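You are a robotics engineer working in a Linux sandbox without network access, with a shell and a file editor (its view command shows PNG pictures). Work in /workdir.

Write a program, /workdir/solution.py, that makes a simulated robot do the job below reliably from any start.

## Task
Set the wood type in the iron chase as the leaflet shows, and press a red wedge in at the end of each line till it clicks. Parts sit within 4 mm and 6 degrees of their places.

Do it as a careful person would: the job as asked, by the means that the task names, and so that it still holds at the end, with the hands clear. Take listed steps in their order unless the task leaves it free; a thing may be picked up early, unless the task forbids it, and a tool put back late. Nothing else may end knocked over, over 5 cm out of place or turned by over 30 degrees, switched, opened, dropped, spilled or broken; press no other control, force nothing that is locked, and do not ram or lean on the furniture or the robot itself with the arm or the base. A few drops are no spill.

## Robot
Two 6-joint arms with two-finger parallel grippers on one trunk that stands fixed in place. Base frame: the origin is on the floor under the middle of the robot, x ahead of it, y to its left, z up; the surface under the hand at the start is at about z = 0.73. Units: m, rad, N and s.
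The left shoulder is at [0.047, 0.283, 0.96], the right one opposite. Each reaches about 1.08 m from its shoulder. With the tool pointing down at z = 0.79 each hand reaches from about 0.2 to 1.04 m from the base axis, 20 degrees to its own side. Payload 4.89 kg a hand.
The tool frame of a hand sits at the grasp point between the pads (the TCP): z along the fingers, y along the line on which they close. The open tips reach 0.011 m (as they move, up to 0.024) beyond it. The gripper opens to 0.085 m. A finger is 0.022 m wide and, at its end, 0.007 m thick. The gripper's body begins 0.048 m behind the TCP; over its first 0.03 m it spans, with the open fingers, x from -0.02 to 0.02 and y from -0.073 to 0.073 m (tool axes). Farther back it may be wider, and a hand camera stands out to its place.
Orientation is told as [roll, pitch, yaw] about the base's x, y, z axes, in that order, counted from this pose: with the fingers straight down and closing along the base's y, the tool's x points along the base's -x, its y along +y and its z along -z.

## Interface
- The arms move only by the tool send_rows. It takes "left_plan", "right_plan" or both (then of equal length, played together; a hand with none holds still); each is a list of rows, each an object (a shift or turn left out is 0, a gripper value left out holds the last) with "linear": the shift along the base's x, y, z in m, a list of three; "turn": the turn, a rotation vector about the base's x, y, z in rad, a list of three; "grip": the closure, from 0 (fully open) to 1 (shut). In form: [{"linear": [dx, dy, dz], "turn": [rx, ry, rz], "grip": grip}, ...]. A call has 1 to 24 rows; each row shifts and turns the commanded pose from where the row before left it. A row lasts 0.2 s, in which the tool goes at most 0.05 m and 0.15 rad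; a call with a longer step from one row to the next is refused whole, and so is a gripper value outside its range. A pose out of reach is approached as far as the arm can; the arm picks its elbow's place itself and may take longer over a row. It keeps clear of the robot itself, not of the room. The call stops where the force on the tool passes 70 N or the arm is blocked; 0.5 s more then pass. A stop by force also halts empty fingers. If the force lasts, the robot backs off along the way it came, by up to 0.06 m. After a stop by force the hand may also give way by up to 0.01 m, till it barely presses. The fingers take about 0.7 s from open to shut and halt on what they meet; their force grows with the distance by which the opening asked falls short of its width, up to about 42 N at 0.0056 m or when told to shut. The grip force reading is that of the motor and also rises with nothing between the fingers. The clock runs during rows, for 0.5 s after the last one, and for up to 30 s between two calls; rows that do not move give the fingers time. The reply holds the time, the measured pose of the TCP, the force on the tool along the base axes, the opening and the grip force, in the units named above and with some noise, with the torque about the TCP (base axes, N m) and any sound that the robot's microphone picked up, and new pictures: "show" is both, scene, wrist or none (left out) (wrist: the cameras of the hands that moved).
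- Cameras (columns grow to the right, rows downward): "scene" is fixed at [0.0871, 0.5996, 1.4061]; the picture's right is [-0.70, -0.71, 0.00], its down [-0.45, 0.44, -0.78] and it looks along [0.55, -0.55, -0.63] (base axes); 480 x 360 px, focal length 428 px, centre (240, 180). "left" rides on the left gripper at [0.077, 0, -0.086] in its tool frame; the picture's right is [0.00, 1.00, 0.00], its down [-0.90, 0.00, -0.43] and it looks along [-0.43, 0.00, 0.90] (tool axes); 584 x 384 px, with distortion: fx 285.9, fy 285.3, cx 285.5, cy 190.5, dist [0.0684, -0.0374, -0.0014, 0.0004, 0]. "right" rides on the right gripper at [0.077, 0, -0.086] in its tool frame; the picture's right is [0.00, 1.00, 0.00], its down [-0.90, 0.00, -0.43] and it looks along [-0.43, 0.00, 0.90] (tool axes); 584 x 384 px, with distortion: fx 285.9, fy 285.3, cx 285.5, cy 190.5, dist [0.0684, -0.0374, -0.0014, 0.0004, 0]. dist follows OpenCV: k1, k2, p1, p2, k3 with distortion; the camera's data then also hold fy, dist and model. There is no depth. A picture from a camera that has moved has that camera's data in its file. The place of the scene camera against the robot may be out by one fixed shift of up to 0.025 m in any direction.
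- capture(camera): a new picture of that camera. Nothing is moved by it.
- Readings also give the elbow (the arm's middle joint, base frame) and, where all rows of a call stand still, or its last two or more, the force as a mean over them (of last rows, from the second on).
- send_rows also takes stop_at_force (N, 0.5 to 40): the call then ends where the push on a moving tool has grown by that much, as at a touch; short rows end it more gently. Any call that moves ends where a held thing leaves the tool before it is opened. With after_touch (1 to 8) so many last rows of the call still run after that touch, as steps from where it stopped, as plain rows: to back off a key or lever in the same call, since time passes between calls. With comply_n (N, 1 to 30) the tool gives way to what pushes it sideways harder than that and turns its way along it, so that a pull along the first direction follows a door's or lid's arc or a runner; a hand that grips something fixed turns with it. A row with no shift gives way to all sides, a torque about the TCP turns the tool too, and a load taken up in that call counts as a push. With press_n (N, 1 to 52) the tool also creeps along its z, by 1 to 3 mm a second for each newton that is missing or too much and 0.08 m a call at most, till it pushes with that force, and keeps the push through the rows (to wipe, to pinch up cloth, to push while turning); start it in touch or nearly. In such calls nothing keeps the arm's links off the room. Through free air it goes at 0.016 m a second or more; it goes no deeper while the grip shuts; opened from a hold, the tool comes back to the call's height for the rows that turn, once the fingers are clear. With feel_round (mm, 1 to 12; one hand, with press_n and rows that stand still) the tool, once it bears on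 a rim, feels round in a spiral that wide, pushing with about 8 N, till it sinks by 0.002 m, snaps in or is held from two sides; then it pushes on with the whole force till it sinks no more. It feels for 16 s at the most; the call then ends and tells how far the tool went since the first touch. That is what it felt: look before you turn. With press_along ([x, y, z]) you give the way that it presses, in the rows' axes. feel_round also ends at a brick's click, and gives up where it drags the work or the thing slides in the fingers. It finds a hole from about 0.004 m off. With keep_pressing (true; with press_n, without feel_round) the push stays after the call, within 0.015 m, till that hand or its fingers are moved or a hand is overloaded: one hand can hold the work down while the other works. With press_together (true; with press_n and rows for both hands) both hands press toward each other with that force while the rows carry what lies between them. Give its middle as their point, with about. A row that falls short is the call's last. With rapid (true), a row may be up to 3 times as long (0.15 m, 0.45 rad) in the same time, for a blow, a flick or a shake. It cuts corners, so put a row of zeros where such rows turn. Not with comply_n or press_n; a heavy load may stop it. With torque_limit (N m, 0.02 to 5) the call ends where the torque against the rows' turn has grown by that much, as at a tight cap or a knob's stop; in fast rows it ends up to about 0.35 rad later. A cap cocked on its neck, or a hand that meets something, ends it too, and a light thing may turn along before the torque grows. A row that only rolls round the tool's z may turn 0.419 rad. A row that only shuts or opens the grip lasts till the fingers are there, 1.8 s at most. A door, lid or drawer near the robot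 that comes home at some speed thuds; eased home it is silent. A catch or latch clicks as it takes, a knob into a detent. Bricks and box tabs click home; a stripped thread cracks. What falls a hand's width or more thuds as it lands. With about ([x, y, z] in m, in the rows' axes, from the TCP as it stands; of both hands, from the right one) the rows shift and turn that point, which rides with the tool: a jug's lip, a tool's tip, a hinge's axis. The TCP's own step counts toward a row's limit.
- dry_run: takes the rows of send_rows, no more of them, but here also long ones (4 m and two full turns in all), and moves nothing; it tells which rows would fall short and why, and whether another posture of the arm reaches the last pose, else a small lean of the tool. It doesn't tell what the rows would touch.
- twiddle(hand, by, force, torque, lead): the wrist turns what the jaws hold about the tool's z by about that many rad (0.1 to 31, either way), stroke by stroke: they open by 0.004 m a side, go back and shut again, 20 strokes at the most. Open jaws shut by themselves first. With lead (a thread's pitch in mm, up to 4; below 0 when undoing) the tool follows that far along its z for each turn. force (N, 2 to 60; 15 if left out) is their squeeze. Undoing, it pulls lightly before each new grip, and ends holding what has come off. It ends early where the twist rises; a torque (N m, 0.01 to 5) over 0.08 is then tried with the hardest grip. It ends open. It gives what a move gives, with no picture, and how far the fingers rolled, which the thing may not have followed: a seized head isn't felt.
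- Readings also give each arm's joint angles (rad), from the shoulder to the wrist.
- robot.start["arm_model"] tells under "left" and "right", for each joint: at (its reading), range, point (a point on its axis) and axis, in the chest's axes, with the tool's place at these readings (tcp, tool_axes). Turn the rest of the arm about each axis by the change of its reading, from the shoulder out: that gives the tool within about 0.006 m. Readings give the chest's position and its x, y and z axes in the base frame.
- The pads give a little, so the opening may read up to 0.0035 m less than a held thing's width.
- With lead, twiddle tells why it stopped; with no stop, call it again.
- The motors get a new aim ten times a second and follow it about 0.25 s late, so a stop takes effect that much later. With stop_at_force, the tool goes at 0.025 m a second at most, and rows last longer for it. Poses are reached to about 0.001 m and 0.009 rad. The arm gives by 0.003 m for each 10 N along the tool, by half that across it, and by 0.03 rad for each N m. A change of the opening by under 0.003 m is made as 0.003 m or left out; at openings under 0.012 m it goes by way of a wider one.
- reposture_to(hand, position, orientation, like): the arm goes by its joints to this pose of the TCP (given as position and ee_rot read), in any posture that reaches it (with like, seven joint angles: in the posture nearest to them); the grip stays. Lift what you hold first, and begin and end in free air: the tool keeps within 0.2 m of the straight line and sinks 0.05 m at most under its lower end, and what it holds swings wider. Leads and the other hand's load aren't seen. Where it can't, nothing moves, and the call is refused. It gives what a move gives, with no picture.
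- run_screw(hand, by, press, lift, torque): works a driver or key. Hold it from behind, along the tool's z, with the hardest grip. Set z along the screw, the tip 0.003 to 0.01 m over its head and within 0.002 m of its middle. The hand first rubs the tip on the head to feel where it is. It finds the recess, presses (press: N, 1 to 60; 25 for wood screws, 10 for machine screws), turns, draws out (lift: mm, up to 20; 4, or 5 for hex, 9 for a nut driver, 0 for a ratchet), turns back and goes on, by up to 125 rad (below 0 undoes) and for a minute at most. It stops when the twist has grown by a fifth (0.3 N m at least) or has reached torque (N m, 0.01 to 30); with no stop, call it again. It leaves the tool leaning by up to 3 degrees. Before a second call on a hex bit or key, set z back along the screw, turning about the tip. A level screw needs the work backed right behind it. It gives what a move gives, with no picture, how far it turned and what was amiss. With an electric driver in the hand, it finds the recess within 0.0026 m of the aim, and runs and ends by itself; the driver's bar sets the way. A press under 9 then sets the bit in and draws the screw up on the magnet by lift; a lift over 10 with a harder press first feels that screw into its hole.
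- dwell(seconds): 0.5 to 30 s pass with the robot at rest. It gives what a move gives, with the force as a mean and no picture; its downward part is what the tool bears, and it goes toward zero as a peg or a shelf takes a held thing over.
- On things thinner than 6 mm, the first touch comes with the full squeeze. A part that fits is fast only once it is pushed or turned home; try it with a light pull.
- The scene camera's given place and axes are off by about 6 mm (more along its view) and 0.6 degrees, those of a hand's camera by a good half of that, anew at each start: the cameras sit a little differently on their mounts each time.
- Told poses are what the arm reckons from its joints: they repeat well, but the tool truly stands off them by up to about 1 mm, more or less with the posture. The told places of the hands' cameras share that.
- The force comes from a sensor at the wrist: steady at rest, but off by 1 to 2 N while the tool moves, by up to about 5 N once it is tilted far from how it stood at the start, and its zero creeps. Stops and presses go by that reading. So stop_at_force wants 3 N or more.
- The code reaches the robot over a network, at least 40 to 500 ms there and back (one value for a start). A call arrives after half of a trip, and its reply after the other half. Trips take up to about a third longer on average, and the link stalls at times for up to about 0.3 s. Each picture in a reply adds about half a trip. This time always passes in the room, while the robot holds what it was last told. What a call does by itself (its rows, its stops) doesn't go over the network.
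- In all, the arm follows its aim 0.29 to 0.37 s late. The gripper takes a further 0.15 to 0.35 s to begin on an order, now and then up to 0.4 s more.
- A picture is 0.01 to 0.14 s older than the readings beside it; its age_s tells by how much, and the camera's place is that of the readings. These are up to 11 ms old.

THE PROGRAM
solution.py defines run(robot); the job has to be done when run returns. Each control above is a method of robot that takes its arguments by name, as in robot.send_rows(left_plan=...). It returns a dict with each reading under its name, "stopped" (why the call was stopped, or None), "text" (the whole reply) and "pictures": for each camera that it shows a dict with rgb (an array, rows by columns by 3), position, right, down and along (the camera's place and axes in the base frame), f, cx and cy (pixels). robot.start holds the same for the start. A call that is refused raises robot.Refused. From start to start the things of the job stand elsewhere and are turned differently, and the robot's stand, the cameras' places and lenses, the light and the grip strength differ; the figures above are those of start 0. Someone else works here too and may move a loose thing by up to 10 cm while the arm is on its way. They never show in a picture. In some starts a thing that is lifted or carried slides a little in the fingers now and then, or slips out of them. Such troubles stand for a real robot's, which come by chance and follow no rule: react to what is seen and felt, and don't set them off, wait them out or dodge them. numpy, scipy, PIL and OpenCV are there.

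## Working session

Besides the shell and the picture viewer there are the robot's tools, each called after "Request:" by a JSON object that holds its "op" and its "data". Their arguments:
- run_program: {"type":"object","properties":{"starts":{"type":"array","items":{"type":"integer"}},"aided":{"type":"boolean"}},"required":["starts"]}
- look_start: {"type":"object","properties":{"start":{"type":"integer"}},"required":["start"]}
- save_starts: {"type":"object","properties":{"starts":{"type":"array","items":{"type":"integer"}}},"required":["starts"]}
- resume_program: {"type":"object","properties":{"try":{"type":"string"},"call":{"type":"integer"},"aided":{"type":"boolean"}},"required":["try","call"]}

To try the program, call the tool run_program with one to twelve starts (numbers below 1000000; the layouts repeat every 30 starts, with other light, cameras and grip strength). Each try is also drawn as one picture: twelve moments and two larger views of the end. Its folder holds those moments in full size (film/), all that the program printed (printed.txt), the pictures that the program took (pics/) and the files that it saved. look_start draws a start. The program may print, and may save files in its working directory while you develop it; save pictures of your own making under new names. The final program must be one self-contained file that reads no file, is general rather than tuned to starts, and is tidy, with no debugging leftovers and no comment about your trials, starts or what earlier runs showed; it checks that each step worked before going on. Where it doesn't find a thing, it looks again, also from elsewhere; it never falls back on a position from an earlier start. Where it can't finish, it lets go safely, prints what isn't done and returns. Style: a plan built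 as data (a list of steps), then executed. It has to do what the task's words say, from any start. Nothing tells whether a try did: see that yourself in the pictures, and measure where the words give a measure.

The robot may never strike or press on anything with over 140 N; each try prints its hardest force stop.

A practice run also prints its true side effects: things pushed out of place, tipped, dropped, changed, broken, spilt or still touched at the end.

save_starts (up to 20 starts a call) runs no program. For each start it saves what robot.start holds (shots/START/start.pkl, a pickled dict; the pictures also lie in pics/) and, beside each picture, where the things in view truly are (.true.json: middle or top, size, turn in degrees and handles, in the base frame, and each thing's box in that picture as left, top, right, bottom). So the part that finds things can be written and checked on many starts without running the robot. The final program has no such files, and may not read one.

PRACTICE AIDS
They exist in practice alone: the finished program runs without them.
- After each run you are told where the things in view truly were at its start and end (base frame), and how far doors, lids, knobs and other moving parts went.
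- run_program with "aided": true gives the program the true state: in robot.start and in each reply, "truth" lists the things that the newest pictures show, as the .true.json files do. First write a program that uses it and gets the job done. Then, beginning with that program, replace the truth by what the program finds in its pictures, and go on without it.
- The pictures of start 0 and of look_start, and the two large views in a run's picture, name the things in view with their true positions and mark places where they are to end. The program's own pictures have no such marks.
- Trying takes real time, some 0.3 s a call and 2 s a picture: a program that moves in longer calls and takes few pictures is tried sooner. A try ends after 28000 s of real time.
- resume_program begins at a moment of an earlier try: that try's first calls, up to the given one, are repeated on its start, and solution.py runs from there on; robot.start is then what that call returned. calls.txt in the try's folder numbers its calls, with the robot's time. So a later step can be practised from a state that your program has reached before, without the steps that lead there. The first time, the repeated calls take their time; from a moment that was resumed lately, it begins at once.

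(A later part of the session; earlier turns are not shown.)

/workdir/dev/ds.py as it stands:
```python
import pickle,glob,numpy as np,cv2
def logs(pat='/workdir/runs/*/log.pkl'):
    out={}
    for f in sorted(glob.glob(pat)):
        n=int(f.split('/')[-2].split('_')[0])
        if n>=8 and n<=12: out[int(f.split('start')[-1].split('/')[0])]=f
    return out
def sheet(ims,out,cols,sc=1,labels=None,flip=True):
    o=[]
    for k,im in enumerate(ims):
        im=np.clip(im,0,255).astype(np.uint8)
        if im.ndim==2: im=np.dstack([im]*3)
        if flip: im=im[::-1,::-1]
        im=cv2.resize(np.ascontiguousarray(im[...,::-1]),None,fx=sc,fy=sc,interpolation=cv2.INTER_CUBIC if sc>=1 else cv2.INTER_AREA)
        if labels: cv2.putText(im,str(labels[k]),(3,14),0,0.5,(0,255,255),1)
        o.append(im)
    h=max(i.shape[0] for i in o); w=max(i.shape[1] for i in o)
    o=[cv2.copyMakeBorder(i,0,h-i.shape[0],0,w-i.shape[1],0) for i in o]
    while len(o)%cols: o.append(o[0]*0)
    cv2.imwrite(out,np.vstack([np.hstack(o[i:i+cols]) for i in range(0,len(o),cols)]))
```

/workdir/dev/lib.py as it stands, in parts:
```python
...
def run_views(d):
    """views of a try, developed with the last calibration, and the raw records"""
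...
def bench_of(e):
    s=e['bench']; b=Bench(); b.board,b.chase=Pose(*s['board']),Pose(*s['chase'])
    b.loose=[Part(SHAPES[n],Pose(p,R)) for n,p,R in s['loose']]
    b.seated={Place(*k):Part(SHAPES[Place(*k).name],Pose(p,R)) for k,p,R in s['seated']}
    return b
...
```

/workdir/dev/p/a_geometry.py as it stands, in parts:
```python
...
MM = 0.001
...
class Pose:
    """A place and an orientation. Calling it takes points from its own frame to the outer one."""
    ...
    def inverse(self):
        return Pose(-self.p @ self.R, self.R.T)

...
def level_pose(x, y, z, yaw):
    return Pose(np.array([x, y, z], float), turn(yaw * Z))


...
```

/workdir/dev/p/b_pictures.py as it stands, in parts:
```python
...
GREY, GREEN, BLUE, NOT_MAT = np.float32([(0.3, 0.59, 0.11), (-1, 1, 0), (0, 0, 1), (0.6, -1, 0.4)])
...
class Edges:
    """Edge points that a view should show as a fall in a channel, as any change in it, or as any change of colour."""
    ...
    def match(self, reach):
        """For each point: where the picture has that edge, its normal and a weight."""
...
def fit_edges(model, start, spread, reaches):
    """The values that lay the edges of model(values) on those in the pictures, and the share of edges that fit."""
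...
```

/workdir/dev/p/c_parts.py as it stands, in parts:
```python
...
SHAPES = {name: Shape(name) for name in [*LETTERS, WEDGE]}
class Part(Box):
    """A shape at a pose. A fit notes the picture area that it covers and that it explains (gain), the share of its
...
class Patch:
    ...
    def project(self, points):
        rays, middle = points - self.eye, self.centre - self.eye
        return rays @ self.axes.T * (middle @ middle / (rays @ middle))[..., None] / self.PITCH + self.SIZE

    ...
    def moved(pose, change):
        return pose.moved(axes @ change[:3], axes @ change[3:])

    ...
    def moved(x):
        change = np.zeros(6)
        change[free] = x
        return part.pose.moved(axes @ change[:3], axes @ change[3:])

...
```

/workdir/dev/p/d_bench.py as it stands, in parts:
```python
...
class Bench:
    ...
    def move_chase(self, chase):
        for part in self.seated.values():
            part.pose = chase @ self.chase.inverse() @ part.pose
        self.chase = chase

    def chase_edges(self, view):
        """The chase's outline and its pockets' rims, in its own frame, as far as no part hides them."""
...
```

Request:
{"op": "run_program", "data": {"starts": [56,58,59,41,42,44,47,52]}}

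```text
start 56: the program ran to its end; ended at 823 s after 299 calls; force stops 0; side effects: none; picture: runs/018_start56/film.png
truly, at the start (base frame, m): letter c block middle [0.61, -0.006, 0.754], turned 125.0 degrees; letter a block middle [0.582, 0.353, 0.742], turned -179.0 degrees; letter r block middle [0.813, 0.408, 0.754], turned -165.0 degrees; letter d block middle [0.754, 0.28, 0.754], turned -88.0 degrees; letter s block middle [0.685, -0.045, 0.754], turned -105.0 degrees; letter c block middle [0.858, -0.106, 0.754], turned 13.0 degrees; letter o block middle [0.829, -0.03, 0.754], turned -91.0 degrees; letter i block middle [0.689, 0.381, 0.754], turned -49.0 degrees; letter n block middle [0.801, -0.235, 0.75], turned -57.0 degrees; letter s block middle [0.829, 0.348, 0.754], turned -94.0 degrees; letter b block middle [0.748, 0.443, 0.754], turned -85.0 degrees; letter o block middle [0.843, 0.262, 0.754], turned -130.0 degrees; letter o block middle [0.775, -0.031, 0.754], turned 84.0 degrees; letter k block middle [0.734, -0.107, 0.754], turned 162.0 degrees; letter s block middle [0.6, -0.174, 0.754], turned 143.0 degrees; red wedge middle [0.63, 0.377, 0.752], turned 163.0 degrees
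truly, at the end (base frame, m): letter c block middle [0.798, 0.061, 0.76], turned -90.0 degrees; letter a block middle [0.798, 0.089, 0.76], turned -90.0 degrees; letter r block middle [0.798, 0.118, 0.76], turned -90.0 degrees; letter d block middle [0.798, 0.145, 0.76], turned -90.0 degrees; letter s block middle [0.744, 0.164, 0.76], turned 90.0 degrees; letter c block middle [0.743, 0.066, 0.76], turned -90.0 degrees; letter o block middle [0.69, 0.117, 0.76], turned -90.0 degrees; letter i block middle [0.744, 0.115, 0.76], turned -90.0 degrees; letter n block middle [0.744, 0.137, 0.76], turned 90.0 degrees; letter s block middle [0.69, 0.171, 0.76], turned 90.0 degrees; letter b block middle [0.689, 0.06, 0.76], turned -90.0 degrees; letter o block middle [0.744, 0.093, 0.76], turned 90.0 degrees; letter o block middle [0.689, 0.087, 0.76], turned -90.0 degrees; letter k block middle [0.69, 0.146, 0.76], turned -90.0 degrees; letter s block middle [0.798, 0.169, 0.76], turned -90.0 degrees; red wedge middle [0.798, 0.19, 0.758], turned -91.0 degrees
The three lines are set and their wedges have clicked.

start 58: the program ran to its end; ended at 872 s after 308 calls; force stops 0; side effects: none; picture: runs/018_start58/film.png
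truly, at the start (base frame, m): letter c block middle [0.722, -0.305, 0.754], turned 30.0 degrees; letter a block middle [0.523, 0.382, 0.751], turned 154.0 degrees; letter r block middle [0.752, 0.333, 0.754], turned -179.0 degrees; letter d block middle [0.633, 0.162, 0.754], turned -10.0 degrees; letter s block middle [0.604, -0.126, 0.754], turned 24.0 degrees; letter c block middle [0.729, -0.198, 0.754], turned -87.0 degrees; letter o block middle [0.712, -0.124, 0.754], turned 157.0 degrees; letter i block middle [0.5, 0.268, 0.754], turned 157.0 degrees; letter n block middle [0.515, -0.269, 0.754], turned -90.0 degrees; letter s block middle [0.75, 0.272, 0.754], turned 92.0 degrees; letter b block middle [0.594, 0.325, 0.754], turned -22.0 degrees; letter o block middle [0.753, 0.174, 0.754], turned -130.0 degrees; letter o block middle [0.654, -0.13, 0.754], turned -88.0 degrees; letter k block middle [0.654, -0.198, 0.754], turned -92.0 degrees; letter s block middle [0.718, -0.25, 0.754], turned 75.0 degrees; red wedge middle [0.607, 0.404, 0.739], turned -123.0 degrees
truly, at the end (base frame, m): letter c block middle [0.697, -0.038, 0.76], turned -90.0 degrees; letter a block middle [0.697, -0.011, 0.76], turned -90.0 degrees; letter r block middle [0.698, 0.019, 0.76], turned -90.0 degrees; letter d block middle [0.698, 0.045, 0.76], turned -90.0 degrees; letter s block middle [0.698, 0.069, 0.76], turned -90.0 degrees; letter c block middle [0.643, -0.033, 0.76], turned -90.0 degrees; letter o block middle [0.644, -0.007, 0.76], turned 90.0 degrees; letter i block middle [0.644, 0.015, 0.76], turned 90.0 degrees; letter n block middle [0.644, 0.038, 0.76], turned -90.0 degrees; letter s block middle [0.589, 0.071, 0.76], turned -90.0 degrees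; letter b block middle [0.589, -0.04, 0.76], turned -90.0 degrees; letter o block middle [0.589, 0.017, 0.76], turned 90.0 degrees; letter o block middle [0.59, -0.013, 0.76], turned -90.0 degrees; letter k block middle [0.59, 0.046, 0.76], turned -90.0 degrees; letter s block middle [0.644, 0.064, 0.76], turned 90.0 degrees; red wedge middle [0.59, 0.092, 0.758], turned 90.0 degrees
set the B of BOOKS: the B is not where it was
The three lines are set and their wedges have clicked.

start 59: the program ran to its end; ended at 832 s after 302 calls; force stops 0; side effects: none; picture: runs/018_start59/film.png
truly, at the start (base frame, m): letter c block middle [0.789, -0.184, 0.754], turned -178.0 degrees; letter a block middle [0.609, 0.398, 0.754], turned -175.0 degrees; letter r block middle [0.838, 0.431, 0.754], turned 149.0 degrees; letter d block middle [0.762, 0.309, 0.754], turned 101.0 degrees; letter s block middle [0.7, -0.051, 0.754], turned -105.0 degrees; letter c block middle [0.844, -0.1, 0.754], turned -131.0 degrees; letter o block middle [0.834, -0.009, 0.754], turned -85.0 degrees; letter i block middle [0.571, 0.285, 0.742], turned 134.0 degrees; letter n block middle [0.839, -0.209, 0.754], turned 49.0 degrees; letter s block middle [0.813, 0.363, 0.754], turned 158.0 degrees; letter b block middle [0.728, 0.402, 0.754], turned -59.0 degrees; letter o block middle [0.856, 0.292, 0.754], turned 132.0 degrees; letter o block middle [0.768, -0.01, 0.754], turned 8.0 degrees; letter k block middle [0.736, -0.1, 0.754], turned 93.0 degrees; letter s block middle [0.606, -0.013, 0.754], turned -78.0 degrees; red wedge middle [0.667, 0.393, 0.752], turned 113.0 degrees
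truly, at the end (base frame, m): letter c block middle [0.798, 0.061, 0.76], turned -90.0 degrees; letter a block middle [0.798, 0.089, 0.76], turned -90.0 degrees; letter r block middle [0.798, 0.118, 0.76], turned -90.0 degrees; letter d block middle [0.798, 0.145, 0.76], turned -90.0 degrees; letter s block middle [0.69, 0.171, 0.76], turned 90.0 degrees; letter c block middle [0.744, 0.066, 0.76], turned -90.0 degrees; letter o block middle [0.744, 0.092, 0.76], turned 90.0 degrees; letter i block middle [0.744, 0.114, 0.76], turned 90.0 degrees; letter n block middle [0.744, 0.137, 0.76], turned -90.0 degrees; letter s block middle [0.798, 0.169, 0.76], turned 90.0 degrees; letter b block middle [0.689, 0.06, 0.76], turned -90.0 degrees; letter o block middle [0.69, 0.117, 0.76], turned 90.0 degrees; letter o block middle [0.69, 0.087, 0.76], turned -90.0 degrees; letter k block middle [0.69, 0.146, 0.76], turned -90.0 degrees; letter s block middle [0.744, 0.164, 0.76], turned 90.0 degrees; red wedge middle [0.798, 0.19, 0.758], turned 90.0 degrees
set the S of CARDS: the S is not where it was
press in the wedge of BOOKS: the chase is not where it was
The three lines are set and their wedges have clicked.

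start 41: the program ran to its end; ended at 886 s after 283 calls; force stops 0; side effects: none; picture: runs/018_start41/film.png
truly, at the start (base frame, m): letter c block middle [0.617, -0.035, 0.754], turned -10.0 degrees; letter a block middle [0.579, 0.363, 0.748], turned -102.0 degrees; letter r block middle [0.864, 0.41, 0.754], turned -176.0 degrees; letter d block middle [0.754, 0.28, 0.754], turned -88.0 degrees; letter s block middle [0.703, -0.009, 0.754], turned 15.0 degrees; letter c block middle [0.829, -0.098, 0.754], turned -87.0 degrees; letter o block middle [0.844, -0.032, 0.754], turned -103.0 degrees; letter i block middle [0.583, 0.265, 0.748], turned -74.0 degrees; letter n block middle [0.81, -0.209, 0.754], turned 104.0 degrees; letter s block middle [0.844, 0.345, 0.754], turned -74.0 degrees; letter b block middle [0.754, 0.416, 0.754], turned -89.0 degrees; letter o block middle [0.83, 0.295, 0.754], turned 5.0 degrees; letter o block middle [0.754, -0.03, 0.754], turned -88.0 degrees; letter k block middle [0.741, -0.083, 0.754], turned -31.0 degrees; letter s block middle [0.75, -0.152, 0.754], turned 27.0 degrees; red wedge middle [0.658, 0.451, 0.752], turned -36.0 degrees
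truly, at the end (base frame, m): letter c block middle [0.798, 0.061, 0.76], turned -90.0 degrees; letter a block middle [0.798, 0.089, 0.76], turned -90.0 degrees; letter r block middle [0.798, 0.118, 0.76], turned -90.0 degrees; letter d block middle [0.798, 0.144, 0.76], turned -90.0 degrees; letter s block middle [0.744, 0.163, 0.76], turned -90.0 degrees; letter c block middle [0.744, 0.066, 0.76], turned -90.0 degrees; letter o block middle [0.69, 0.087, 0.76], turned 90.0 degrees; letter i block middle [0.744, 0.114, 0.76], turned 90.0 degrees; letter n block middle [0.744, 0.137, 0.76], turned 90.0 degrees; letter s block middle [0.69, 0.171, 0.76], turned -90.0 degrees; letter b block middle [0.69, 0.06, 0.76], turned -90.0 degrees; letter o block middle [0.69, 0.117, 0.76], turned -90.0 degrees; letter o block middle [0.744, 0.092, 0.76], turned 90.0 degrees; letter k block middle [0.69, 0.146, 0.76], turned -90.0 degrees; letter s block middle [0.798, 0.168, 0.76], turned -90.0 degrees; red wedge middle [0.798, 0.19, 0.758], turned -89.0 degrees
set the C of COINS: the C is not where it was
press in the wedge of BOOKS: the wedge does not sit in its place
The three lines are set and their wedges have clicked.

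start 42: the program ran to its end; ended at 901 s after 290 calls; force stops 0; side effects: none; picture: runs/018_start42/film.png
truly, at the start (base frame, m): letter c block middle [0.782, -0.122, 0.754], turned 85.0 degrees; letter a block middle [0.533, 0.488, 0.749], turned -129.0 degrees; letter r block middle [0.779, 0.516, 0.754], turned -93.0 degrees; letter d block middle [0.713, 0.41, 0.754], turned -96.0 degrees; letter s block middle [0.56, 0.077, 0.754], turned -107.0 degrees; letter c block middle [0.779, 0.002, 0.754], turned -87.0 degrees; letter o block middle [0.764, 0.067, 0.754], turned 71.0 degrees; letter i block middle [0.607, 0.513, 0.754], turned -50.0 degrees; letter n block middle [0.71, -0.054, 0.754], turned 180.0 degrees; letter s block middle [0.767, 0.442, 0.754], turned -161.0 degrees; letter b block middle [0.704, 0.516, 0.754], turned -89.0 degrees; letter o block middle [0.764, 0.388, 0.754], turned -176.0 degrees; letter o block middle [0.704, 0.07, 0.754], turned -88.0 degrees; letter k block middle [0.704, 0.002, 0.754], turned -92.0 degrees; letter s block middle [0.723, -0.134, 0.75], turned 176.0 degrees; red wedge middle [0.63, 0.427, 0.752], turned 118.0 degrees
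truly, at the end (base frame, m): letter c block middle [0.748, 0.161, 0.76], turned -90.0 degrees; letter a block middle [0.748, 0.189, 0.76], turned -90.0 degrees; letter r block middle [0.748, 0.218, 0.76], turned -90.0 degrees; letter d block middle [0.748, 0.244, 0.76], turned -90.0 degrees; letter s block middle [0.749, 0.268, 0.76], turned -90.0 degrees; letter c block middle [0.695, 0.166, 0.76], turned -90.0 degrees; letter o block middle [0.694, 0.193, 0.76], turned 90.0 degrees; letter i block middle [0.695, 0.215, 0.76], turned 90.0 degrees; letter n block middle [0.695, 0.237, 0.76], turned -90.0 degrees; letter s block middle [0.694, 0.264, 0.76], turned -91.0 degrees; letter b block middle [0.64, 0.16, 0.76], turned -90.0 degrees; letter o block middle [0.64, 0.187, 0.76], turned 90.0 degrees; letter o block middle [0.64, 0.217, 0.76], turned -90.0 degrees; letter k block middle [0.64, 0.246, 0.76], turned -90.0 degrees; letter s block middle [0.64, 0.271, 0.76], turned 90.0 degrees; red wedge middle [0.748, 0.29, 0.758], turned -90.0 degrees
The three lines are set and their wedges have clicked.

start 44: the program ran to its end; ended at 768 s after 278 calls; force stops 0; side effects: none; picture: runs/018_start44/film.png
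truly, at the start (base frame, m): letter c block middle [0.604, -0.043, 0.754], turned -140.0 degrees; letter a block middle [0.517, 0.453, 0.742], turned 132.0 degrees; letter r block middle [0.797, 0.519, 0.754], turned 92.0 degrees; letter d block middle [0.699, 0.364, 0.754], turned 119.0 degrees; letter s block middle [0.632, 0.052, 0.754], turned 167.0 degrees; letter c block middle [0.799, 0.0, 0.754], turned -4.0 degrees; letter o block middle [0.779, 0.07, 0.754], turned -91.0 degrees; letter i block middle [0.534, 0.548, 0.742], turned 20.0 degrees; letter n block middle [0.541, 0.09, 0.751], turned 29.0 degrees; letter s block middle [0.805, 0.472, 0.754], turned -137.0 degrees; letter b block middle [0.704, 0.516, 0.754], turned -89.0 degrees; letter o block middle [0.779, 0.38, 0.754], turned -93.0 degrees; letter o block middle [0.704, 0.07, 0.754], turned -88.0 degrees; letter k block middle [0.704, 0.002, 0.754], turned -92.0 degrees; letter s block middle [0.697, -0.12, 0.754], turned 130.0 degrees; red wedge middle [0.586, 0.518, 0.752], turned -95.0 degrees
truly, at the end (base frame, m): letter c block middle [0.748, 0.161, 0.76], turned -90.0 degrees; letter a block middle [0.748, 0.189, 0.76], turned -90.0 degrees; letter r block middle [0.748, 0.218, 0.76], turned -90.0 degrees; letter d block middle [0.748, 0.244, 0.76], turned -90.0 degrees; letter s block middle [0.748, 0.269, 0.76], turned -90.0 degrees; letter c block middle [0.694, 0.166, 0.76], turned -90.0 degrees; letter o block middle [0.64, 0.217, 0.76], turned -90.0 degrees; letter i block middle [0.694, 0.214, 0.76], turned -90.0 degrees; letter n block middle [0.694, 0.237, 0.76], turned 90.0 degrees; letter s block middle [0.64, 0.271, 0.76], turned 90.0 degrees; letter b block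 middle [0.64, 0.16, 0.76], turned -90.0 degrees; letter o block middle [0.694, 0.192, 0.76], turned 90.0 degrees; letter o block middle [0.64, 0.187, 0.76], turned -90.0 degrees; letter k block middle [0.64, 0.246, 0.76], turned -90.0 degrees; letter s block middle [0.694, 0.263, 0.76], turned 90.0 degrees; red wedge middle [0.694, 0.285, 0.758], turned 90.0 degrees
set the S of COINS: the S is not between the fingers as it should be
The three lines are set and their wedges have clicked.

start 47: the program ran to its end; ended at 816 s after 306 calls; force stops 0; side effects: none; picture: runs/018_start47/film.png
truly, at the start (base frame, m): letter c block middle [0.644, -0.156, 0.754], turned 66.0 degrees; letter a block middle [0.626, 0.552, 0.742], turned 4.0 degrees; letter r block middle [0.776, 0.444, 0.754], turned -56.0 degrees; letter d block middle [0.672, 0.342, 0.754], turned 146.0 degrees; letter s block middle [0.712, -0.126, 0.754], turned 161.0 degrees; letter c block middle [0.751, -0.054, 0.754], turned 176.0 degrees; letter o block middle [0.808, -0.031, 0.754], turned -30.0 degrees; letter i block middle [0.576, 0.542, 0.748], turned 158.0 degrees; letter n block middle [0.779, -0.116, 0.754], turned -90.0 degrees; letter s block middle [0.779, 0.398, 0.754], turned -94.0 degrees; letter b block middle [0.704, 0.466, 0.754], turned -89.0 degrees; letter o block middle [0.794, 0.333, 0.754], turned -64.0 degrees; letter o block middle [0.711, 0.039, 0.754], turned 140.0 degrees; letter k block middle [0.673, -0.041, 0.754], turned -101.0 degrees; letter s block middle [0.767, -0.17, 0.754], turned -164.0 degrees; red wedge middle [0.643, 0.443, 0.752], turned -164.0 degrees
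truly, at the end (base frame, m): letter c block middle [0.748, 0.111, 0.76], turned -90.0 degrees; letter a block middle [0.748, 0.139, 0.76], turned -90.0 degrees; letter r block middle [0.748, 0.168, 0.76], turned -90.0 degrees; letter d block middle [0.748, 0.195, 0.76], turned -90.0 degrees; letter s block middle [0.694, 0.214, 0.76], turned -90.0 degrees; letter c block middle [0.694, 0.116, 0.76], turned -90.0 degrees; letter o block middle [0.64, 0.137, 0.76], turned -90.0 degrees; letter i block middle [0.694, 0.165, 0.76], turned -90.0 degrees; letter n block middle [0.694, 0.187, 0.76], turned 90.0 degrees; letter s block middle [0.748, 0.219, 0.76], turned 90.0 degrees; letter b block middle [0.64, 0.11, 0.76], turned -90.0 degrees; letter o block middle [0.64, 0.167, 0.76], turned -90.0 degrees; letter o block middle [0.694, 0.143, 0.76], turned 90.0 degrees; letter k block middle [0.64, 0.196, 0.76], turned -90.0 degrees; letter s block middle [0.64, 0.221, 0.76], turned -90.0 degrees; red wedge middle [0.748, 0.24, 0.758], turned -89.0 degrees
press in the wedge of BOOKS: the right arm was stopped on its way: stopped in row 9 (right hand): the held thing left the tool; the commanded pose is now the measured one
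The three lines are set and their wedges have clicked.

start 52: the program ran to its end; ended at 984 s after 326 calls; force stops 0; side effects: none; picture: runs/018_start52/film.png
truly, at the start (base frame, m): letter c block middle [0.717, -0.119, 0.754], turned 52.0 degrees; letter a block middle [0.569, 0.37, 0.742], turned -149.0 degrees; letter r block middle [0.829, 0.466, 0.754], turned -93.0 degrees; letter d block middle [0.733, 0.321, 0.754], turned 163.0 degrees; letter s block middle [0.773, -0.106, 0.754], turned 25.0 degrees; letter c block middle [0.829, -0.048, 0.754], turned -87.0 degrees; letter o block middle [0.847, 0.002, 0.754], turned 63.0 degrees; letter i block middle [0.674, 0.352, 0.754], turned -67.0 degrees; letter n block middle [0.827, -0.172, 0.754], turned 95.0 degrees; letter s block middle [0.829, 0.398, 0.754], turned -94.0 degrees; letter b block middle [0.756, 0.483, 0.754], turned 160.0 degrees; letter o block middle [0.845, 0.35, 0.754], turned 31.0 degrees; letter o block middle [0.771, 0.023, 0.754], turned 148.0 degrees; letter k block middle [0.754, -0.048, 0.754], turned -92.0 degrees; letter s block middle [0.853, -0.094, 0.754], turned -180.0 degrees; red wedge middle [0.691, 0.406, 0.752], turned -174.0 degrees
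truly, at the end (base frame, m): letter c block middle [0.798, 0.111, 0.76], turned -90.0 degrees; letter a block middle [0.798, 0.139, 0.76], turned -90.0 degrees; letter r block middle [0.798, 0.168, 0.76], turned -90.0 degrees; letter d block middle [0.798, 0.194, 0.76], turned -90.0 degrees; letter s block middle [0.744, 0.214, 0.76], turned -90.0 degrees; letter c block middle [0.744, 0.116, 0.76], turned -90.0 degrees; letter o block middle [0.69, 0.167, 0.76], turned -90.0 degrees; letter i block middle [0.744, 0.164, 0.76], turned -90.0 degrees; letter n block middle [0.744, 0.187, 0.76], turned -90.0 degrees; letter s block middle [0.798, 0.219, 0.76], turned 90.0 degrees; letter b block middle [0.69, 0.11, 0.76], turned -90.0 degrees; letter o block middle [0.744, 0.142, 0.76], turned 90.0 degrees; letter o block middle [0.69, 0.137, 0.76], turned -90.0 degrees; letter k block middle [0.69, 0.196, 0.76], turned -90.0 degrees; letter s block middle [0.69, 0.221, 0.76], turned -90.0 degrees; red wedge middle [0.798, 0.24, 0.758], turned 90.0 degrees
set the N of COINS: the N is not where it was
set the K of BOOKS: the chase is not where it was
The three lines are set and their wedges have clicked.
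```

```bash
cd /workdir; python3 dev/sum.py 018 | cut -c1-200; for d in runs/018*; do echo $d $(grep edges $d/dev.txt | awk '{print $5}' | tr '\n' ' '); done
```

```text
===== 018_start41
 65.4 #19 stock v17 19 - [] + [.......'C1:0.06@[617, -35, 754]y-9', .'E1:0.06@[755, 348, 754]y-91', .'B1:0.06@[755, 416, 754]y-89', ....'A21:0.08@[580, 363, 748]y-102', 'I22:0.03@[583, 265, 749]y106',
 189.5 #39  inspect v32 [583. 265. 749.] I I23:0.05@[583, 265, 749]y106
 189.5 #39  inspect v32 [583. 265. 749.] A None
 189.5 #39  inspect v32 [580. 363. 748.] I I19:0.52@[581, 367, 742]y38
 189.5 #39  inspect v32 [580. 363. 748.] A A22:0.15@[579, 363, 748]y-102
 189.5 #39 PLAN the C of CARDS right C1:0.06@[617, -35, 754]y-9 w38/48 yaw-9 lean1 clear4.6 0.1s
 234.0 #51 PLAN the A of CARDS left A22:0.15@[579, 363, 748]y-102 w38/48 yaw78 lean22 clear5.5 0.1s
 362.6 #99  confirm v48 C misfit 0.91 crisp 0.00 area 1141 shift [0.8 0.3 0. ] turn [-0.  0.  2.6]
 362.6 #99 MISHAP the C is not where it was
 377.6 #102  seen_in v51 C misfit 0.27 crisp 0.00 area 1667 shift [-2.3 -0.1 0. ] turn [0. 0. 0.1]
 377.6 #102 stock v51 19 - [..] + [.'C23:0.34@[707, -10, 757]y14'] strays [array([799., 61., 783.])]
 480.0 #134 PLAN the I of COINS left I23:0.05@[583, 265, 749]y106 w38/48 yaw-73 lean23 clear5.7 0.0s
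 580.0 #171 PLAN the B of BOOKS left B1:0.06@[755, 416, 754]y-89 w38/48 yaw-89 lean1 clear10.0 0.1s
 607.5 #182 PLAN the O of BOOKS right O0:0.04@[845, -31, 754]y77 w38/44 yaw77 lean8 clear3.7 0.1s
 642.1 #195 PLAN the O of BOOKS left O0:0.05@[831, 295, 754]y5 w38/44 yaw5 lean16 clear2.0 0.1s
 705.3 #219 PLAN the S of BOOKS left S0:0.07@[845, 345, 754]y-74 w38/44 yaw-74 lean9 clear3.8 0.1s
 768.6 #244   . l {'press_n': 20} want [0 0 0] miss [ 0.4 -0.1 -0.4] z793.6 F [-5.5 1.2 20.7] gap0.0 
 793.6 #254   . l s5} want [ 0.2 -0.6 -10. ] miss [0.1 0.4 1.2] z785.3 F [0.4 2.8 0.2] gap38.1 STOP
 827.8 #267  edges share 0.59 moved [0.1 0. 0.4]
 835.7 #271  seen_in v96 wedge misfit 0.01 crisp 0.00 area 690 shift [-3.8 0.1 0. ] turn [0. 0. 0.1]
 835.7 #271 MISHAP the wedge does not sit in its place
 857.4 #275 stock v99 19 - [] + [.] strays [array([799., 61., 783.]), array([690., 171., 783.]), array([744., 184., 780.]), array([798., 188., 780.])]
 866.8 #277   . l s5} want [ 0.6 -0.3 -20.1] miss [ 0.5 -0.1 1.7] z794.0 F [0. 0.3 1.3] gap0.0 STOP
 885.4 #283 cpu 55 views 102
===== 018_start42
 79.4 #23 stock v19 19 - [] + [.....'w1:0.03@[631, 427, 752]y-62', 'w32:0.01@[664, -134, 748]y-20', ...'S36:0.06@[724, -134, 751]y177', 'B1:0.07@[705, 516, 754]y-88', ......'A20:0.10@[533, 488, 750]y-
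 202.2 #42  inspect v34 [ 664. -134. 748.] w w33:0.01@[664, -134, 748]y160
 202.2 #42  inspect v34 [ 724. -134. 751.] S S34:0.07@[724, -134, 750]y176
 202.2 #42  inspect v34 [ 724. -134. 751.] A A48:0.35@[723, -130, 752]y179
 202.2 #42  inspect v34 [533. 488. 750.] S S19:0.43@[537, 488, 750]y36
 202.2 #42  inspect v34 [533. 488. 750.] A A19:0.13@[533, 488, 749]y-128
 251.7 #55 PLAN the A of CARDS left A19:0.13@[533, 488, 749]y-128 w38/48 yaw50 lean19 clear8.6 0.1s
 314.6 #78 PLAN the D of CARDS left D0:0.12@[714, 410, 753]y-95 w38/44 yaw85 lean16 clear2.0 0.0s
 491.6 #146 PLAN the S of COINS left S0:0.17@[768, 442, 753]y-161 w38/44 yaw19 lean9 clear1.6 0.0s
 520.5 #157 PLAN the B of BOOKS left B1:0.07@[705, 516, 754]y-88 w38/48 yaw-88 lean1 clear10.0 0.1s
 643.5 #203 PLAN the S of BOOKS right S34:0.07@[724, -134, 750]y176 w21/31 yaw-94 lean10 clear9.2 -> [739. -95. 753.] yaw-120 lean24 up[0. 0. 1.] 0.3s
 664.3 #210  carry v78 S misfit 0.33 crisp 0.00 area 799 shift [ 0.5 -0.1 0.9] turn [0. 1.4 0. ]
 687.4 #217 stock v81 19 - [] + ['S0:0.20@[740, -95, 753]y-30'] strays []
 798.1 #257 PLAN the wedge of BOOKS right w33:0.01@[664, -134, 748]y160 w18/28 yaw-110 lean14 clear6.5 -> [660. -95. 752.] yaw-120 lean24 up[0. 0. 1.] 0.3s
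 818.9 #264  carry v92 wedge misfit 0.46 crisp 0.00 area 651 shift [0.3 0.2 0.6] turn [0. 1.6 0. ]
 823.8 #266   . r s4} want [ -1.1 -0. -19.5] miss [ 0.6 -0.2 12.7] z774.2 F [ 1.3 -0.6 0.1] gap17.9 STOP
 841.5 #271 stock v95 19 - [] + [.] strays []
 882.1 #284   . l s5} want [ -0.  -0.1 -19.7] miss [0.3 0. 1.2] z793.0 F [ 0. -1.2 0.8] gap0.0 STOP
 901.0 #290 cpu 53 views 101
===== 018_start44
 62.4 #19 stock v17 19 - [] + [.'K1:0.09@[704, 1, 754]y-92', ..'S1:0.03@[632, 51, 754]y167', ....'R0:0.20@[798, 519, 754]y92', 'B1:0.04@[705, 516, 754]y-89', ...'S1:0.05@[697, -121, 754]y-50', 'N33:0.
 175.8 #38  inspect v32 [541. 90. 751.] N N34:0.13@[541, 90, 751]y-149
 242.5 #62 PLAN the R of CARDS left R0:0.11@[798, 518, 754]y92 w26/32 yaw2 lean35 clear2.0 -> [779. 544. 754.] yaw30 lean35 up[0. 0. 1.] 0.3s
 262.6 #70   . l s4} want [ 0.8  0.5 -19.5] miss [ 0.2 -0.2 11.7] z770.7 F [1.1 1.6 0.3] gap25.5 STOP
 322.4 #94 PLAN the S of CARDS left S1:0.03@[632, 51, 754]y167 w38/48 yaw-13 lean1 clear10.0 0.1s
 368.0 #112  edges share 0.58 moved [ 0. -0.5 -0.1]
 437.1 #141 PLAN the N of COINS left N34:0.13@[541, 90, 751]y-149 w38/48 yaw27 lean34 clear7.8 0.1s
 454.8 #147  carry v60 N misfit 0.28 crisp 0.00 area 1440 shift [-0.3 -0.2 0.8] turn [0. 5.3 0. ]
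 464.5 #152 PLAN the S of COINS left S1:0.05@[697, -121, 754]y-50 w38/48 yaw-50 lean1 clear10.0 0.1s
 476.3 #156 MISHAP the S is not between the fingers as it should be
 499.7 #163 stock v65 19 - [] + [.] strays []
 530.8 #175 PLAN the B of BOOKS left B1:0.04@[705, 516, 754]y-89 w38/48 yaw-89 lean1 clear10.0 0.1s
 607.4 #209 PLAN the K of BOOKS left K1:0.09@[704, 1, 754]y-92 w38/48 yaw88 lean1 clear10.0 0.1s
 751.6 #272   . l s5} want [ -0.2 -0. -19.9] miss [0. 0.1 1. ] z793.2 F [0.4 0.1 1.7] gap0.0 STOP
 768.1 #278 cpu 44 views 95
===== 018_start47
 58.9 #19 stock v17 19 - [] + [.................'I21:0.07@[577, 543, 748]y158', 'A0:0.23@[627, 552, 741]y4'] strays []
 172.6 #38  inspect v32 [577. 543. 748.] I I22:0.09@[576, 543, 749]y-22
 209.4 #51 PLAN the A of CARDS left A0:0.09@[627, 552, 741]y5 w33/43 yaw-85 lean12 clear3.8 -> [580. 434. 753.] yaw-90 lean12 up[0. 0. 1.] 0.4s
 388.6 #131 PLAN the I of COINS left I22:0.09@[576, 543, 749]y-22 w14/24 yaw67 lean12 clear9.3 -> [580. 495. 753.] yaw90 lean12 up[0. 0. 1.] 0.3s
 409.4 #140   . l s4} want [ -0.2  0.3 -19.7] miss [ 0.5 -0.5 13.1] z776.4 F [0.2 0.1 0.4] gap14.0 STOP
 429.4 #146 stock v60 19 - [] + ['I0:0.24@[580, 495, 753]y0'] strays []
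 429.4 #146  inspect v60 [580. 495. 753.] I I0:0.24@[580, 494, 753]y-180
 479.2 #165  carry v65 N misfit 0.24 crisp 0.00 area 1433 shift [-0.6 -0.  0.8] turn [0. 3.9 0. ]
 569.0 #205 PLAN the O of BOOKS left O0:0.08@[795, 332, 753]y-64 w38/48 yaw-64 lean9 clear4.4 0.1s
 677.8 #253   . l s5} want [ 0.1  0.3 -19.9] miss [ 0.5 -0.4 1.6] z793.4 F [-0.3 -0.6 1.1] gap0.0 STOP
 706.4 #267   . l s5} want [ -0.2  0. -19.9] miss [ 0.7 -0.1 1.5] z793.3 F [-1.1 -1.  0.4] gap0.0 STOP
 725.9 #276   . r {} want [ 30.8 332.8  2.9] miss [ -11.8 -137.6  -1.5] z812.2 F [ 0.3 -0.2 1.2] gap0.0 STOP
 725.9 #276 TRAVEL right from [609.3 -87.9 810.8] -63.65503807928171 [-0.1 -0.4 0. ] to [640.1 244.9 813.7] -90.0615199466424 [0. 0. 0.] got [628.3 107.3 812.2] -79.29747343774135 [ 0.1 -0.1 0. ] q [ 
 725.9 #276 MISHAP the right arm was stopped on its way: STOP
 747.5 #282 stock v94 19 - [] + [.] strays [array([694., 117., 782.]), array([694., 165., 782.]), array([640., 197., 782.])]
 790.6 #295   . l s5} want [ 0.2 -0.8 -11.5] miss [-0.  0.3 1.5] z785.6 F [-0.4 1.  0.1] gap37.8 STOP
 793.7 #297  seen_in v100 wedge misfit 0.03 crisp 0.00 area 773 shift [-2.6 0.1 0. ] turn [0. 0. 0.]
 798.2 #299   . l s5} want [ -0.1 -0.2 -20.6] miss [-0.1 -0.5 4.6] z796.4 F [-0.6 -0.8 0.2] gap0.0 STOP
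 799.6 #300   . l {'press_n': 20} want [0 0 0] miss [ 0.3 -1.5 -0.9] z795.5 F [-4.8 -5.7 18.5] gap0.0 
 816.4 #306 cpu 53 views 103
===== 018_start52
 65.1 #19 stock v17 19 - [] + [........'S0:0.24@[773, -106, 753]y25', ...'w180:0.01@[657, -221, 740]y76', ......] strays []
 165.3 #34  inspect v28 [ 657. -221. 740.] w w180:0.02@[657, -220, 740]y76
 404.1 #127 PLAN the N of COINS right N0:0.07@[828, -172, 753]y96 w38/48 yaw-84 lean9 clear10.0 0.1s
 412.4 #129  confirm v53 N misfit 0.77 crisp 0.00 area 1523 shift [0.9 1.2 0. ] turn [-0. -0.  9.5]
 412.4 #129 MISHAP the N is not where it was
 426.2 #132 stock v56 19 - [.] + [.] strays []
 426.2 #132 PLAN the N of COINS right N0:0.10@[839, -144, 753]y-83 w38/48 yaw-83 lean9 clear4.6 0.1s
 554.8 #179 PLAN the O of BOOKS left O0:0.06@[848, 2, 753]y-116 w38/44 yaw64 lean9 clear4.5 0.1s
 604.9 #198  edges share 0.44 moved [-0.  0. -0.1]
 604.9 #198 MISHAP the chase is not where it was
 620.0 #204   . r s4} want [ 0.3  0.6 -20.1] miss [ 0.1 -0.1 12.3] z763.5 F [-0.7 0.  1.4] gap38.1 STOP
 693.3 #225 stock v90 19 - [] + [] strays []
 835.2 #278 PLAN the wedge of BOOKS right w180:0.02@[657, -220, 740]y76 w18/28 yaw-14 lean35 clear5.3 -> [ 639. -104. 761.] yaw-30 lean55 up[-0. -1. -0.] 0.8s
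 860.9 #287   . r s4} want [ 0.4  0.2 -19.3] miss [-0.2 -0.2 11.1] z774.4 F [ 1.1 -0.6 2.5] gap17.9 STOP
 881.2 #293 stock v107 19 - [] + ['w157:0.25@[642, -105, 764]y-113'] strays []
 881.2 #293  inspect v107 [ 642. -105. 764.] w w90:0.04@[640, -105, 761]y-122
 881.2 #293 PLAN the wedge of BOOKS right w90:0.04@[640, -105, 761]y-122 w18/28 yaw148 lean45 clear10.0 -> [ 639. -104. 752.] yaw-90 lean45 up[0. 0. 1.] 0.2s
 910.7 #302   . r s4} want [ -1.3 -0.3 -19.7] miss [ 0.2 0.5 13.2] z772.3 F [-1.3 -0.6 -0.9] gap17.9 STOP
 928.3 #307 stock v112 19 - [] + [.] strays []
 984.2 #326 cpu 54 views 118
===== 018_start56
 61.3 #19 stock v17 19 - [] + [...'K26:0.23@[799, -234, 751]y-56', .........'w90:0.01@[578, -88, 739]y-28', .....] strays []
 162.1 #35  inspect v29 [578. -88. 739.] w w90:0.02@[578, -88, 739]y8
 162.1 #35  inspect v29 [ 799. -234. 751.] N N30:0.14@[800, -235, 751]y126
 217.6 #54  edges share 0.52 moved [-0.7 -0.1 0.4]
 247.0 #67   . l s5} want [ 0.4 -0. -11.7] miss [0.4 0.5 1.9] z784.5 F [ 1.7 -0.3 -1. ] gap38.0 STOP
 390.5 #128 PLAN the N of COINS right N30:0.14@[800, -235, 751]y126 w38/48 yaw-61 lean14 clear10.0 -> [ 798. -195. 754.] yaw-120 lean24 up[0. 0. 1.] 0.4s
 409.7 #135  carry v55 N misfit 0.36 crisp 0.00 area 1343 shift [ 1. -0.1 1.8] turn [0. 2. 0.]
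 430.1 #142 stock v58 19 - [] + [.] strays []
 519.0 #178 PLAN the O of BOOKS right O0:0.08@[775, -31, 754]y84 w30/40 yaw-6 lean0 clear9.5 -> [749. -33. 754.] yaw-90 lean0 up[0. 0. 1.] 0.8s
 542.9 #187   . r s4} want [ 0.2  0.4 -20.6] miss [-0.2 -0.5 11.9] z774.6 F [-0.4 -0.4 1.2] gap30.0 STOP
 687.9 #248   . l s5} want [ -0.3 -0.3 -20.5] miss [0.9 0.3 1. ] z793.2 F [-0.4 0.6 1.2] gap0.0 STOP
 725.2 #264 PLAN the wedge of BOOKS right w90:0.02@[578, -88, 739]y8 w38/48 yaw-9 lean35 clear4.3 -> [549. -83. 740.] yaw30 lean55 up[0. 0. 1.] 0.1s
 770.5 #279 stock v92 19 - [] + [.] strays []
 802.1 #292   . r {'press_n': 20} want [0 0 0] miss [ 0.6 0.8 -0.6] z792.5 F [-3.9 -2.1 18.9] gap0.0 
 823.4 #299 cpu 47 views 98
===== 018_start58
 60.7 #19 stock v17 19 - [] + [......'w90:0.01@[606, 404, 739]y-1', ...'S0:0.25@[718, -250, 753]y75', 'A28:0.07@[523, 383, 751]y154', .......] strays []
 178.6 #39  inspect v32 [606. 404. 739.] w w90:0.01@[606, 404, 740]y8
 178.6 #39  inspect v32 [ 718. -250. 753.] A None
 178.6 #39  inspect v32 [ 718. -250. 753.] S S0:0.21@[718, -250, 753]y-105
 178.6 #39  inspect v32 [523. 383. 751.] A A29:0.10@[523, 383, 752]y155
 178.6 #39  inspect v32 [523. 383. 751.] S S38:0.37@[523, 382, 749]y162
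 221.6 #51 PLAN the A of CARDS left A29:0.10@[523, 383, 752]y155 w38/48 yaw148 lean25 clear4.3 0.1s
 248.5 #60  carry v37 A misfit 0.34 crisp 0.00 area 1418 shift [0.3 0.4 0.5] turn [-0.  0.2 0. ]
 485.7 #159  confirm v63 B misfit 0.91 crisp 0.00 area 1210 shift [0.4 1. 0. ] turn [0. 0. 7.2]
 485.7 #159 MISHAP the B is not where it was
 501.0 #162 stock v66 19 - [.] + [.] strays []
 556.1 #185 PLAN the O of BOOKS left O0:0.05@[753, 174, 754]y-130 w38/48 yaw50 lean8 clear4.6 0.1s
 619.0 #210 PLAN the S of BOOKS left S0:0.14@[750, 272, 753]y93 w21/31 yaw3 lean0 clear9.5 -> [739. 274. 753.] yaw-90 lean0 up[0. 0. 1.] 0.4s
 735.8 #261 PLAN the wedge of BOOKS left w90:0.01@[606, 404, 740]y8 w38/48 yaw75 lean0 clear7.7 -> [609. 345. 751.] yaw-120 lean0 up[1. 0. 0.] 0.5s
 779.0 #276 stock v94 19 - [] + ['w90:0.06@[609, 346, 751]y-118'] strays []
 779.0 #276  inspect v94 [609. 346. 751.] w w90:0.06@[609, 346, 751]y-76
 779.0 #276 PLAN the wedge of BOOKS left w90:0.06@[609, 346, 751]y-76 w38/48 yaw60 lean45 clear4.1 -> [609. 345. 752.] yaw-120 lean45 up[0. 0. 1.] 0.1s
 786.3 #277  confirm v95 wedge misfit 0.03 crisp 0.00 area 845 shift [2.2 3.8 0. ] turn [0. 0. 3.]
 823.3 #290 stock v99 19 - [] + [.] strays []
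 871.7 #308 cpu 55 views 105
===== 018_start59
 60.2 #19 stock v17 19 - [] + [.........'S0:0.20@[813, 363, 753]y157', 'N1:0.06@[839, -209, 753]y51', ........] strays []
 168.1 #40   . r s5} want [ 0.1 -0.6 -12.3] miss [ 0.3 -0.6 2.4] z784.3 F [-0.2 0.2 0.6] gap38.0 STOP
 172.9 #43  seen_in v29 C misfit 0.35 crisp 0.00 area 1038 shift [-0.6 0.7 0. ] turn [0. 0. 0.2]
 265.4 #80  confirm v39 S misfit 0.90 crisp 0.00 area 1079 shift [1.5 1.1 0. ] turn [-0.  0.  0.2]
 265.4 #80 MISHAP the S is not where it was
 280.1 #83 stock v42 19 - ['S0:0.20@[813, 363, 753]y157'] + [.] strays []
 325.0 #101  edges share 0.59 moved [-0.2 0.4 -4.5]
 334.2 #106  seen_in v48 C misfit 0.37 crisp 0.50 area 1062 shift [-1.4 0.  0. ] turn [ 0. 0. -0.]
 392.4 #131 PLAN the N of COINS right N1:0.06@[839, -209, 753]y51 w38/48 yaw51 lean1 clear6.2 0.1s
 439.7 #150  edges share 0.51 moved [-0.1 0. -0.3]
 506.2 #179 PLAN the O of BOOKS left O0:0.08@[856, 292, 753]y-48 w38/48 yaw-48 lean9 clear4.7 0.1s
 556.6 #199  edges share 0.58 moved [ 0.5 0.1 -0.6]
 652.6 #241  seen_in v81 wedge misfit 0.01 crisp 0.00 area 701 shift [-2.4 0.3 0. ] turn [0. 0. 0.1]
 657.7 #243   . l s5} want [ 0.9 -0.3 -20.6] miss [0.4 0.6 0.9] z792.4 F [-0.2 -0.1 0.8] gap0.0 STOP
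 679.6 #252  edges share 0.46 moved [ 0.4 0. -0.5]
 679.6 #252 MISHAP the chase is not where it was
 761.7 #279 stock v100 19 - [] + [] strays [array([798., 61., 782.]), array([743., 186., 779.]), array([797., 189., 779.])]
 831.9 #302 cpu 46 views 109
runs/018_start41 0.87 0.74 0.73 0.86 0.84 0.88 0.66 0.68 0.73 0.74 0.96 0.96 0.61 0.97 0.74 0.94 0.96 0.94 0.59
runs/018_start42 0.95 0.90 0.80 0.90 0.93 0.78 0.79 0.86 0.88 0.86 0.95 0.96 0.95 0.95 0.90 0.95 0.87 0.77 0.92
runs/018_start44 0.89 0.81 0.88 0.91 0.88 0.88 0.58 0.76 0.92 0.83 0.91 0.96 0.96 0.93 0.93 0.94 0.82 0.92 0.92
runs/018_start47 0.90 0.89 0.95 0.96 0.91 0.97 0.86 0.98 0.88 0.76 0.75 0.94 0.84 0.97 0.94 0.95 0.89 0.95 0.91
runs/018_start52 0.87 0.80 0.90 0.94 0.89 0.91 0.63 0.91 0.97 0.61 0.92 0.91 0.77 0.97 0.44 0.79 0.96 0.73 0.93 0.87 0.82
runs/018_start56 0.87 0.81 0.52 0.73 0.82 0.75 0.74 0.88 0.94 0.80 0.88 0.96 0.73 0.92 0.91 0.89 0.71 0.88 0.90
runs/018_start58 0.90 0.74 0.80 0.85 0.86 0.81 0.78 0.87 0.86 0.93 0.86 0.69 0.92 0.76 0.92 0.84 0.74 0.95 0.79
runs/018_start59 0.85 0.79 0.60 0.74 0.75 0.96 0.59 0.69 0.93 0.81 0.51 0.95 0.74 0.90 0.58 0.84 0.95 0.68 0.46 0.87 0.86
```

```bash
cd /workdir/dev; cat > t_n.py <<'E'
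from lib import *
rng=np.random.default_rng(0); res=[]; ims=[]
def share(b,v):
    outline,rims=b.chase_edges(v)
    def model(x):
        c=level_pose(x[0],x[1],b.chase.p[2],x[2]); return [Edges(v,c(outline),NOT_MAT,True),Edges(v,c(rims),GREY,False)]
    x0=np.r_[b.chase.p[:2],b.chase.yaw]
    x,s=fit_edges(model,x0,np.array([MM,MM,0.006]),(6,4,3,2)); return s,x-x0,model(x)
for run in sys.argv[1:]:
    V,E=run_views(run)
    for i,e in enumerate(E):
        if e['tag'].startswith('carry/insert'):
            b=bench_of(e); v=V[i]; n,p,R=e['held']; b.loose.append(Part(SHAPES[n],v.tool@Pose(p,R).inverse()))
            s,d,M=share(b,v); c0=b.chase; out=[]
            for r in (0.008,0.02,0.05):
                a=rng.uniform(0,6.3); b.move_chase(c0.moved(r*np.array([np.cos(a),np.sin(a),0]))); out.append(share(b,v)[0])
            res.append([s,*out])
            if s<0.53:
                im=cv2.resize(v.rgb.astype(np.uint8)[...,::-1].copy(),None,fx=1.25,fy=1.25)
                for ed in M:
                    f,ac,w=ed.match(2); uv=v.project(ed.points[0]); miss=np.abs(((uv-f)*ac).sum(1))
                    for u,m,ww in zip(uv,miss,w):
                        if ww>0.03: cv2.circle(im,tuple(int(k) for k in (u+.5)*1.25),1,(0,255,0) if m<0.8 else (0,0,255),-1)
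                ims.append(im); print(run,i,n,s,d*1000)
res=np.array(res); print(np.percentile(res,[0,2,10,50,90,98,100],axis=0))
ims+=[0*ims[0]]*(len(ims)%2); cv2.imwrite('/tmp/a.png',np.vstack([np.hstack(ims[i:i+2]) for i in range(0,min(4,len(ims)),2)]))
E
python3 t_n.py 018_start41 018_start44 018_start52 018_start56 018_start59 017_start22
```

```text
018_start52 73 K 0.44091752 [ 0.03  0.04 -0.22]
018_start56 34 A 0.52026546 [-0.71 -0.05  0.48]
018_start59 59 S 0.5073505 [-0.08  0.04 -0.27]
018_start59 83 wedge 0.45604968 [ 0.4   0.05 -0.5 ]
[[0.44 0.04 0.06 0.04]
 [0.51 0.07 0.1  0.11]
 [0.62 0.17 0.16 0.18]
 [0.86 0.51 0.47 0.38]
 [0.95 0.8  0.74 0.64]
 [0.97 0.88 0.87 0.73]
 [0.98 0.9  0.96 0.8 ]]
```

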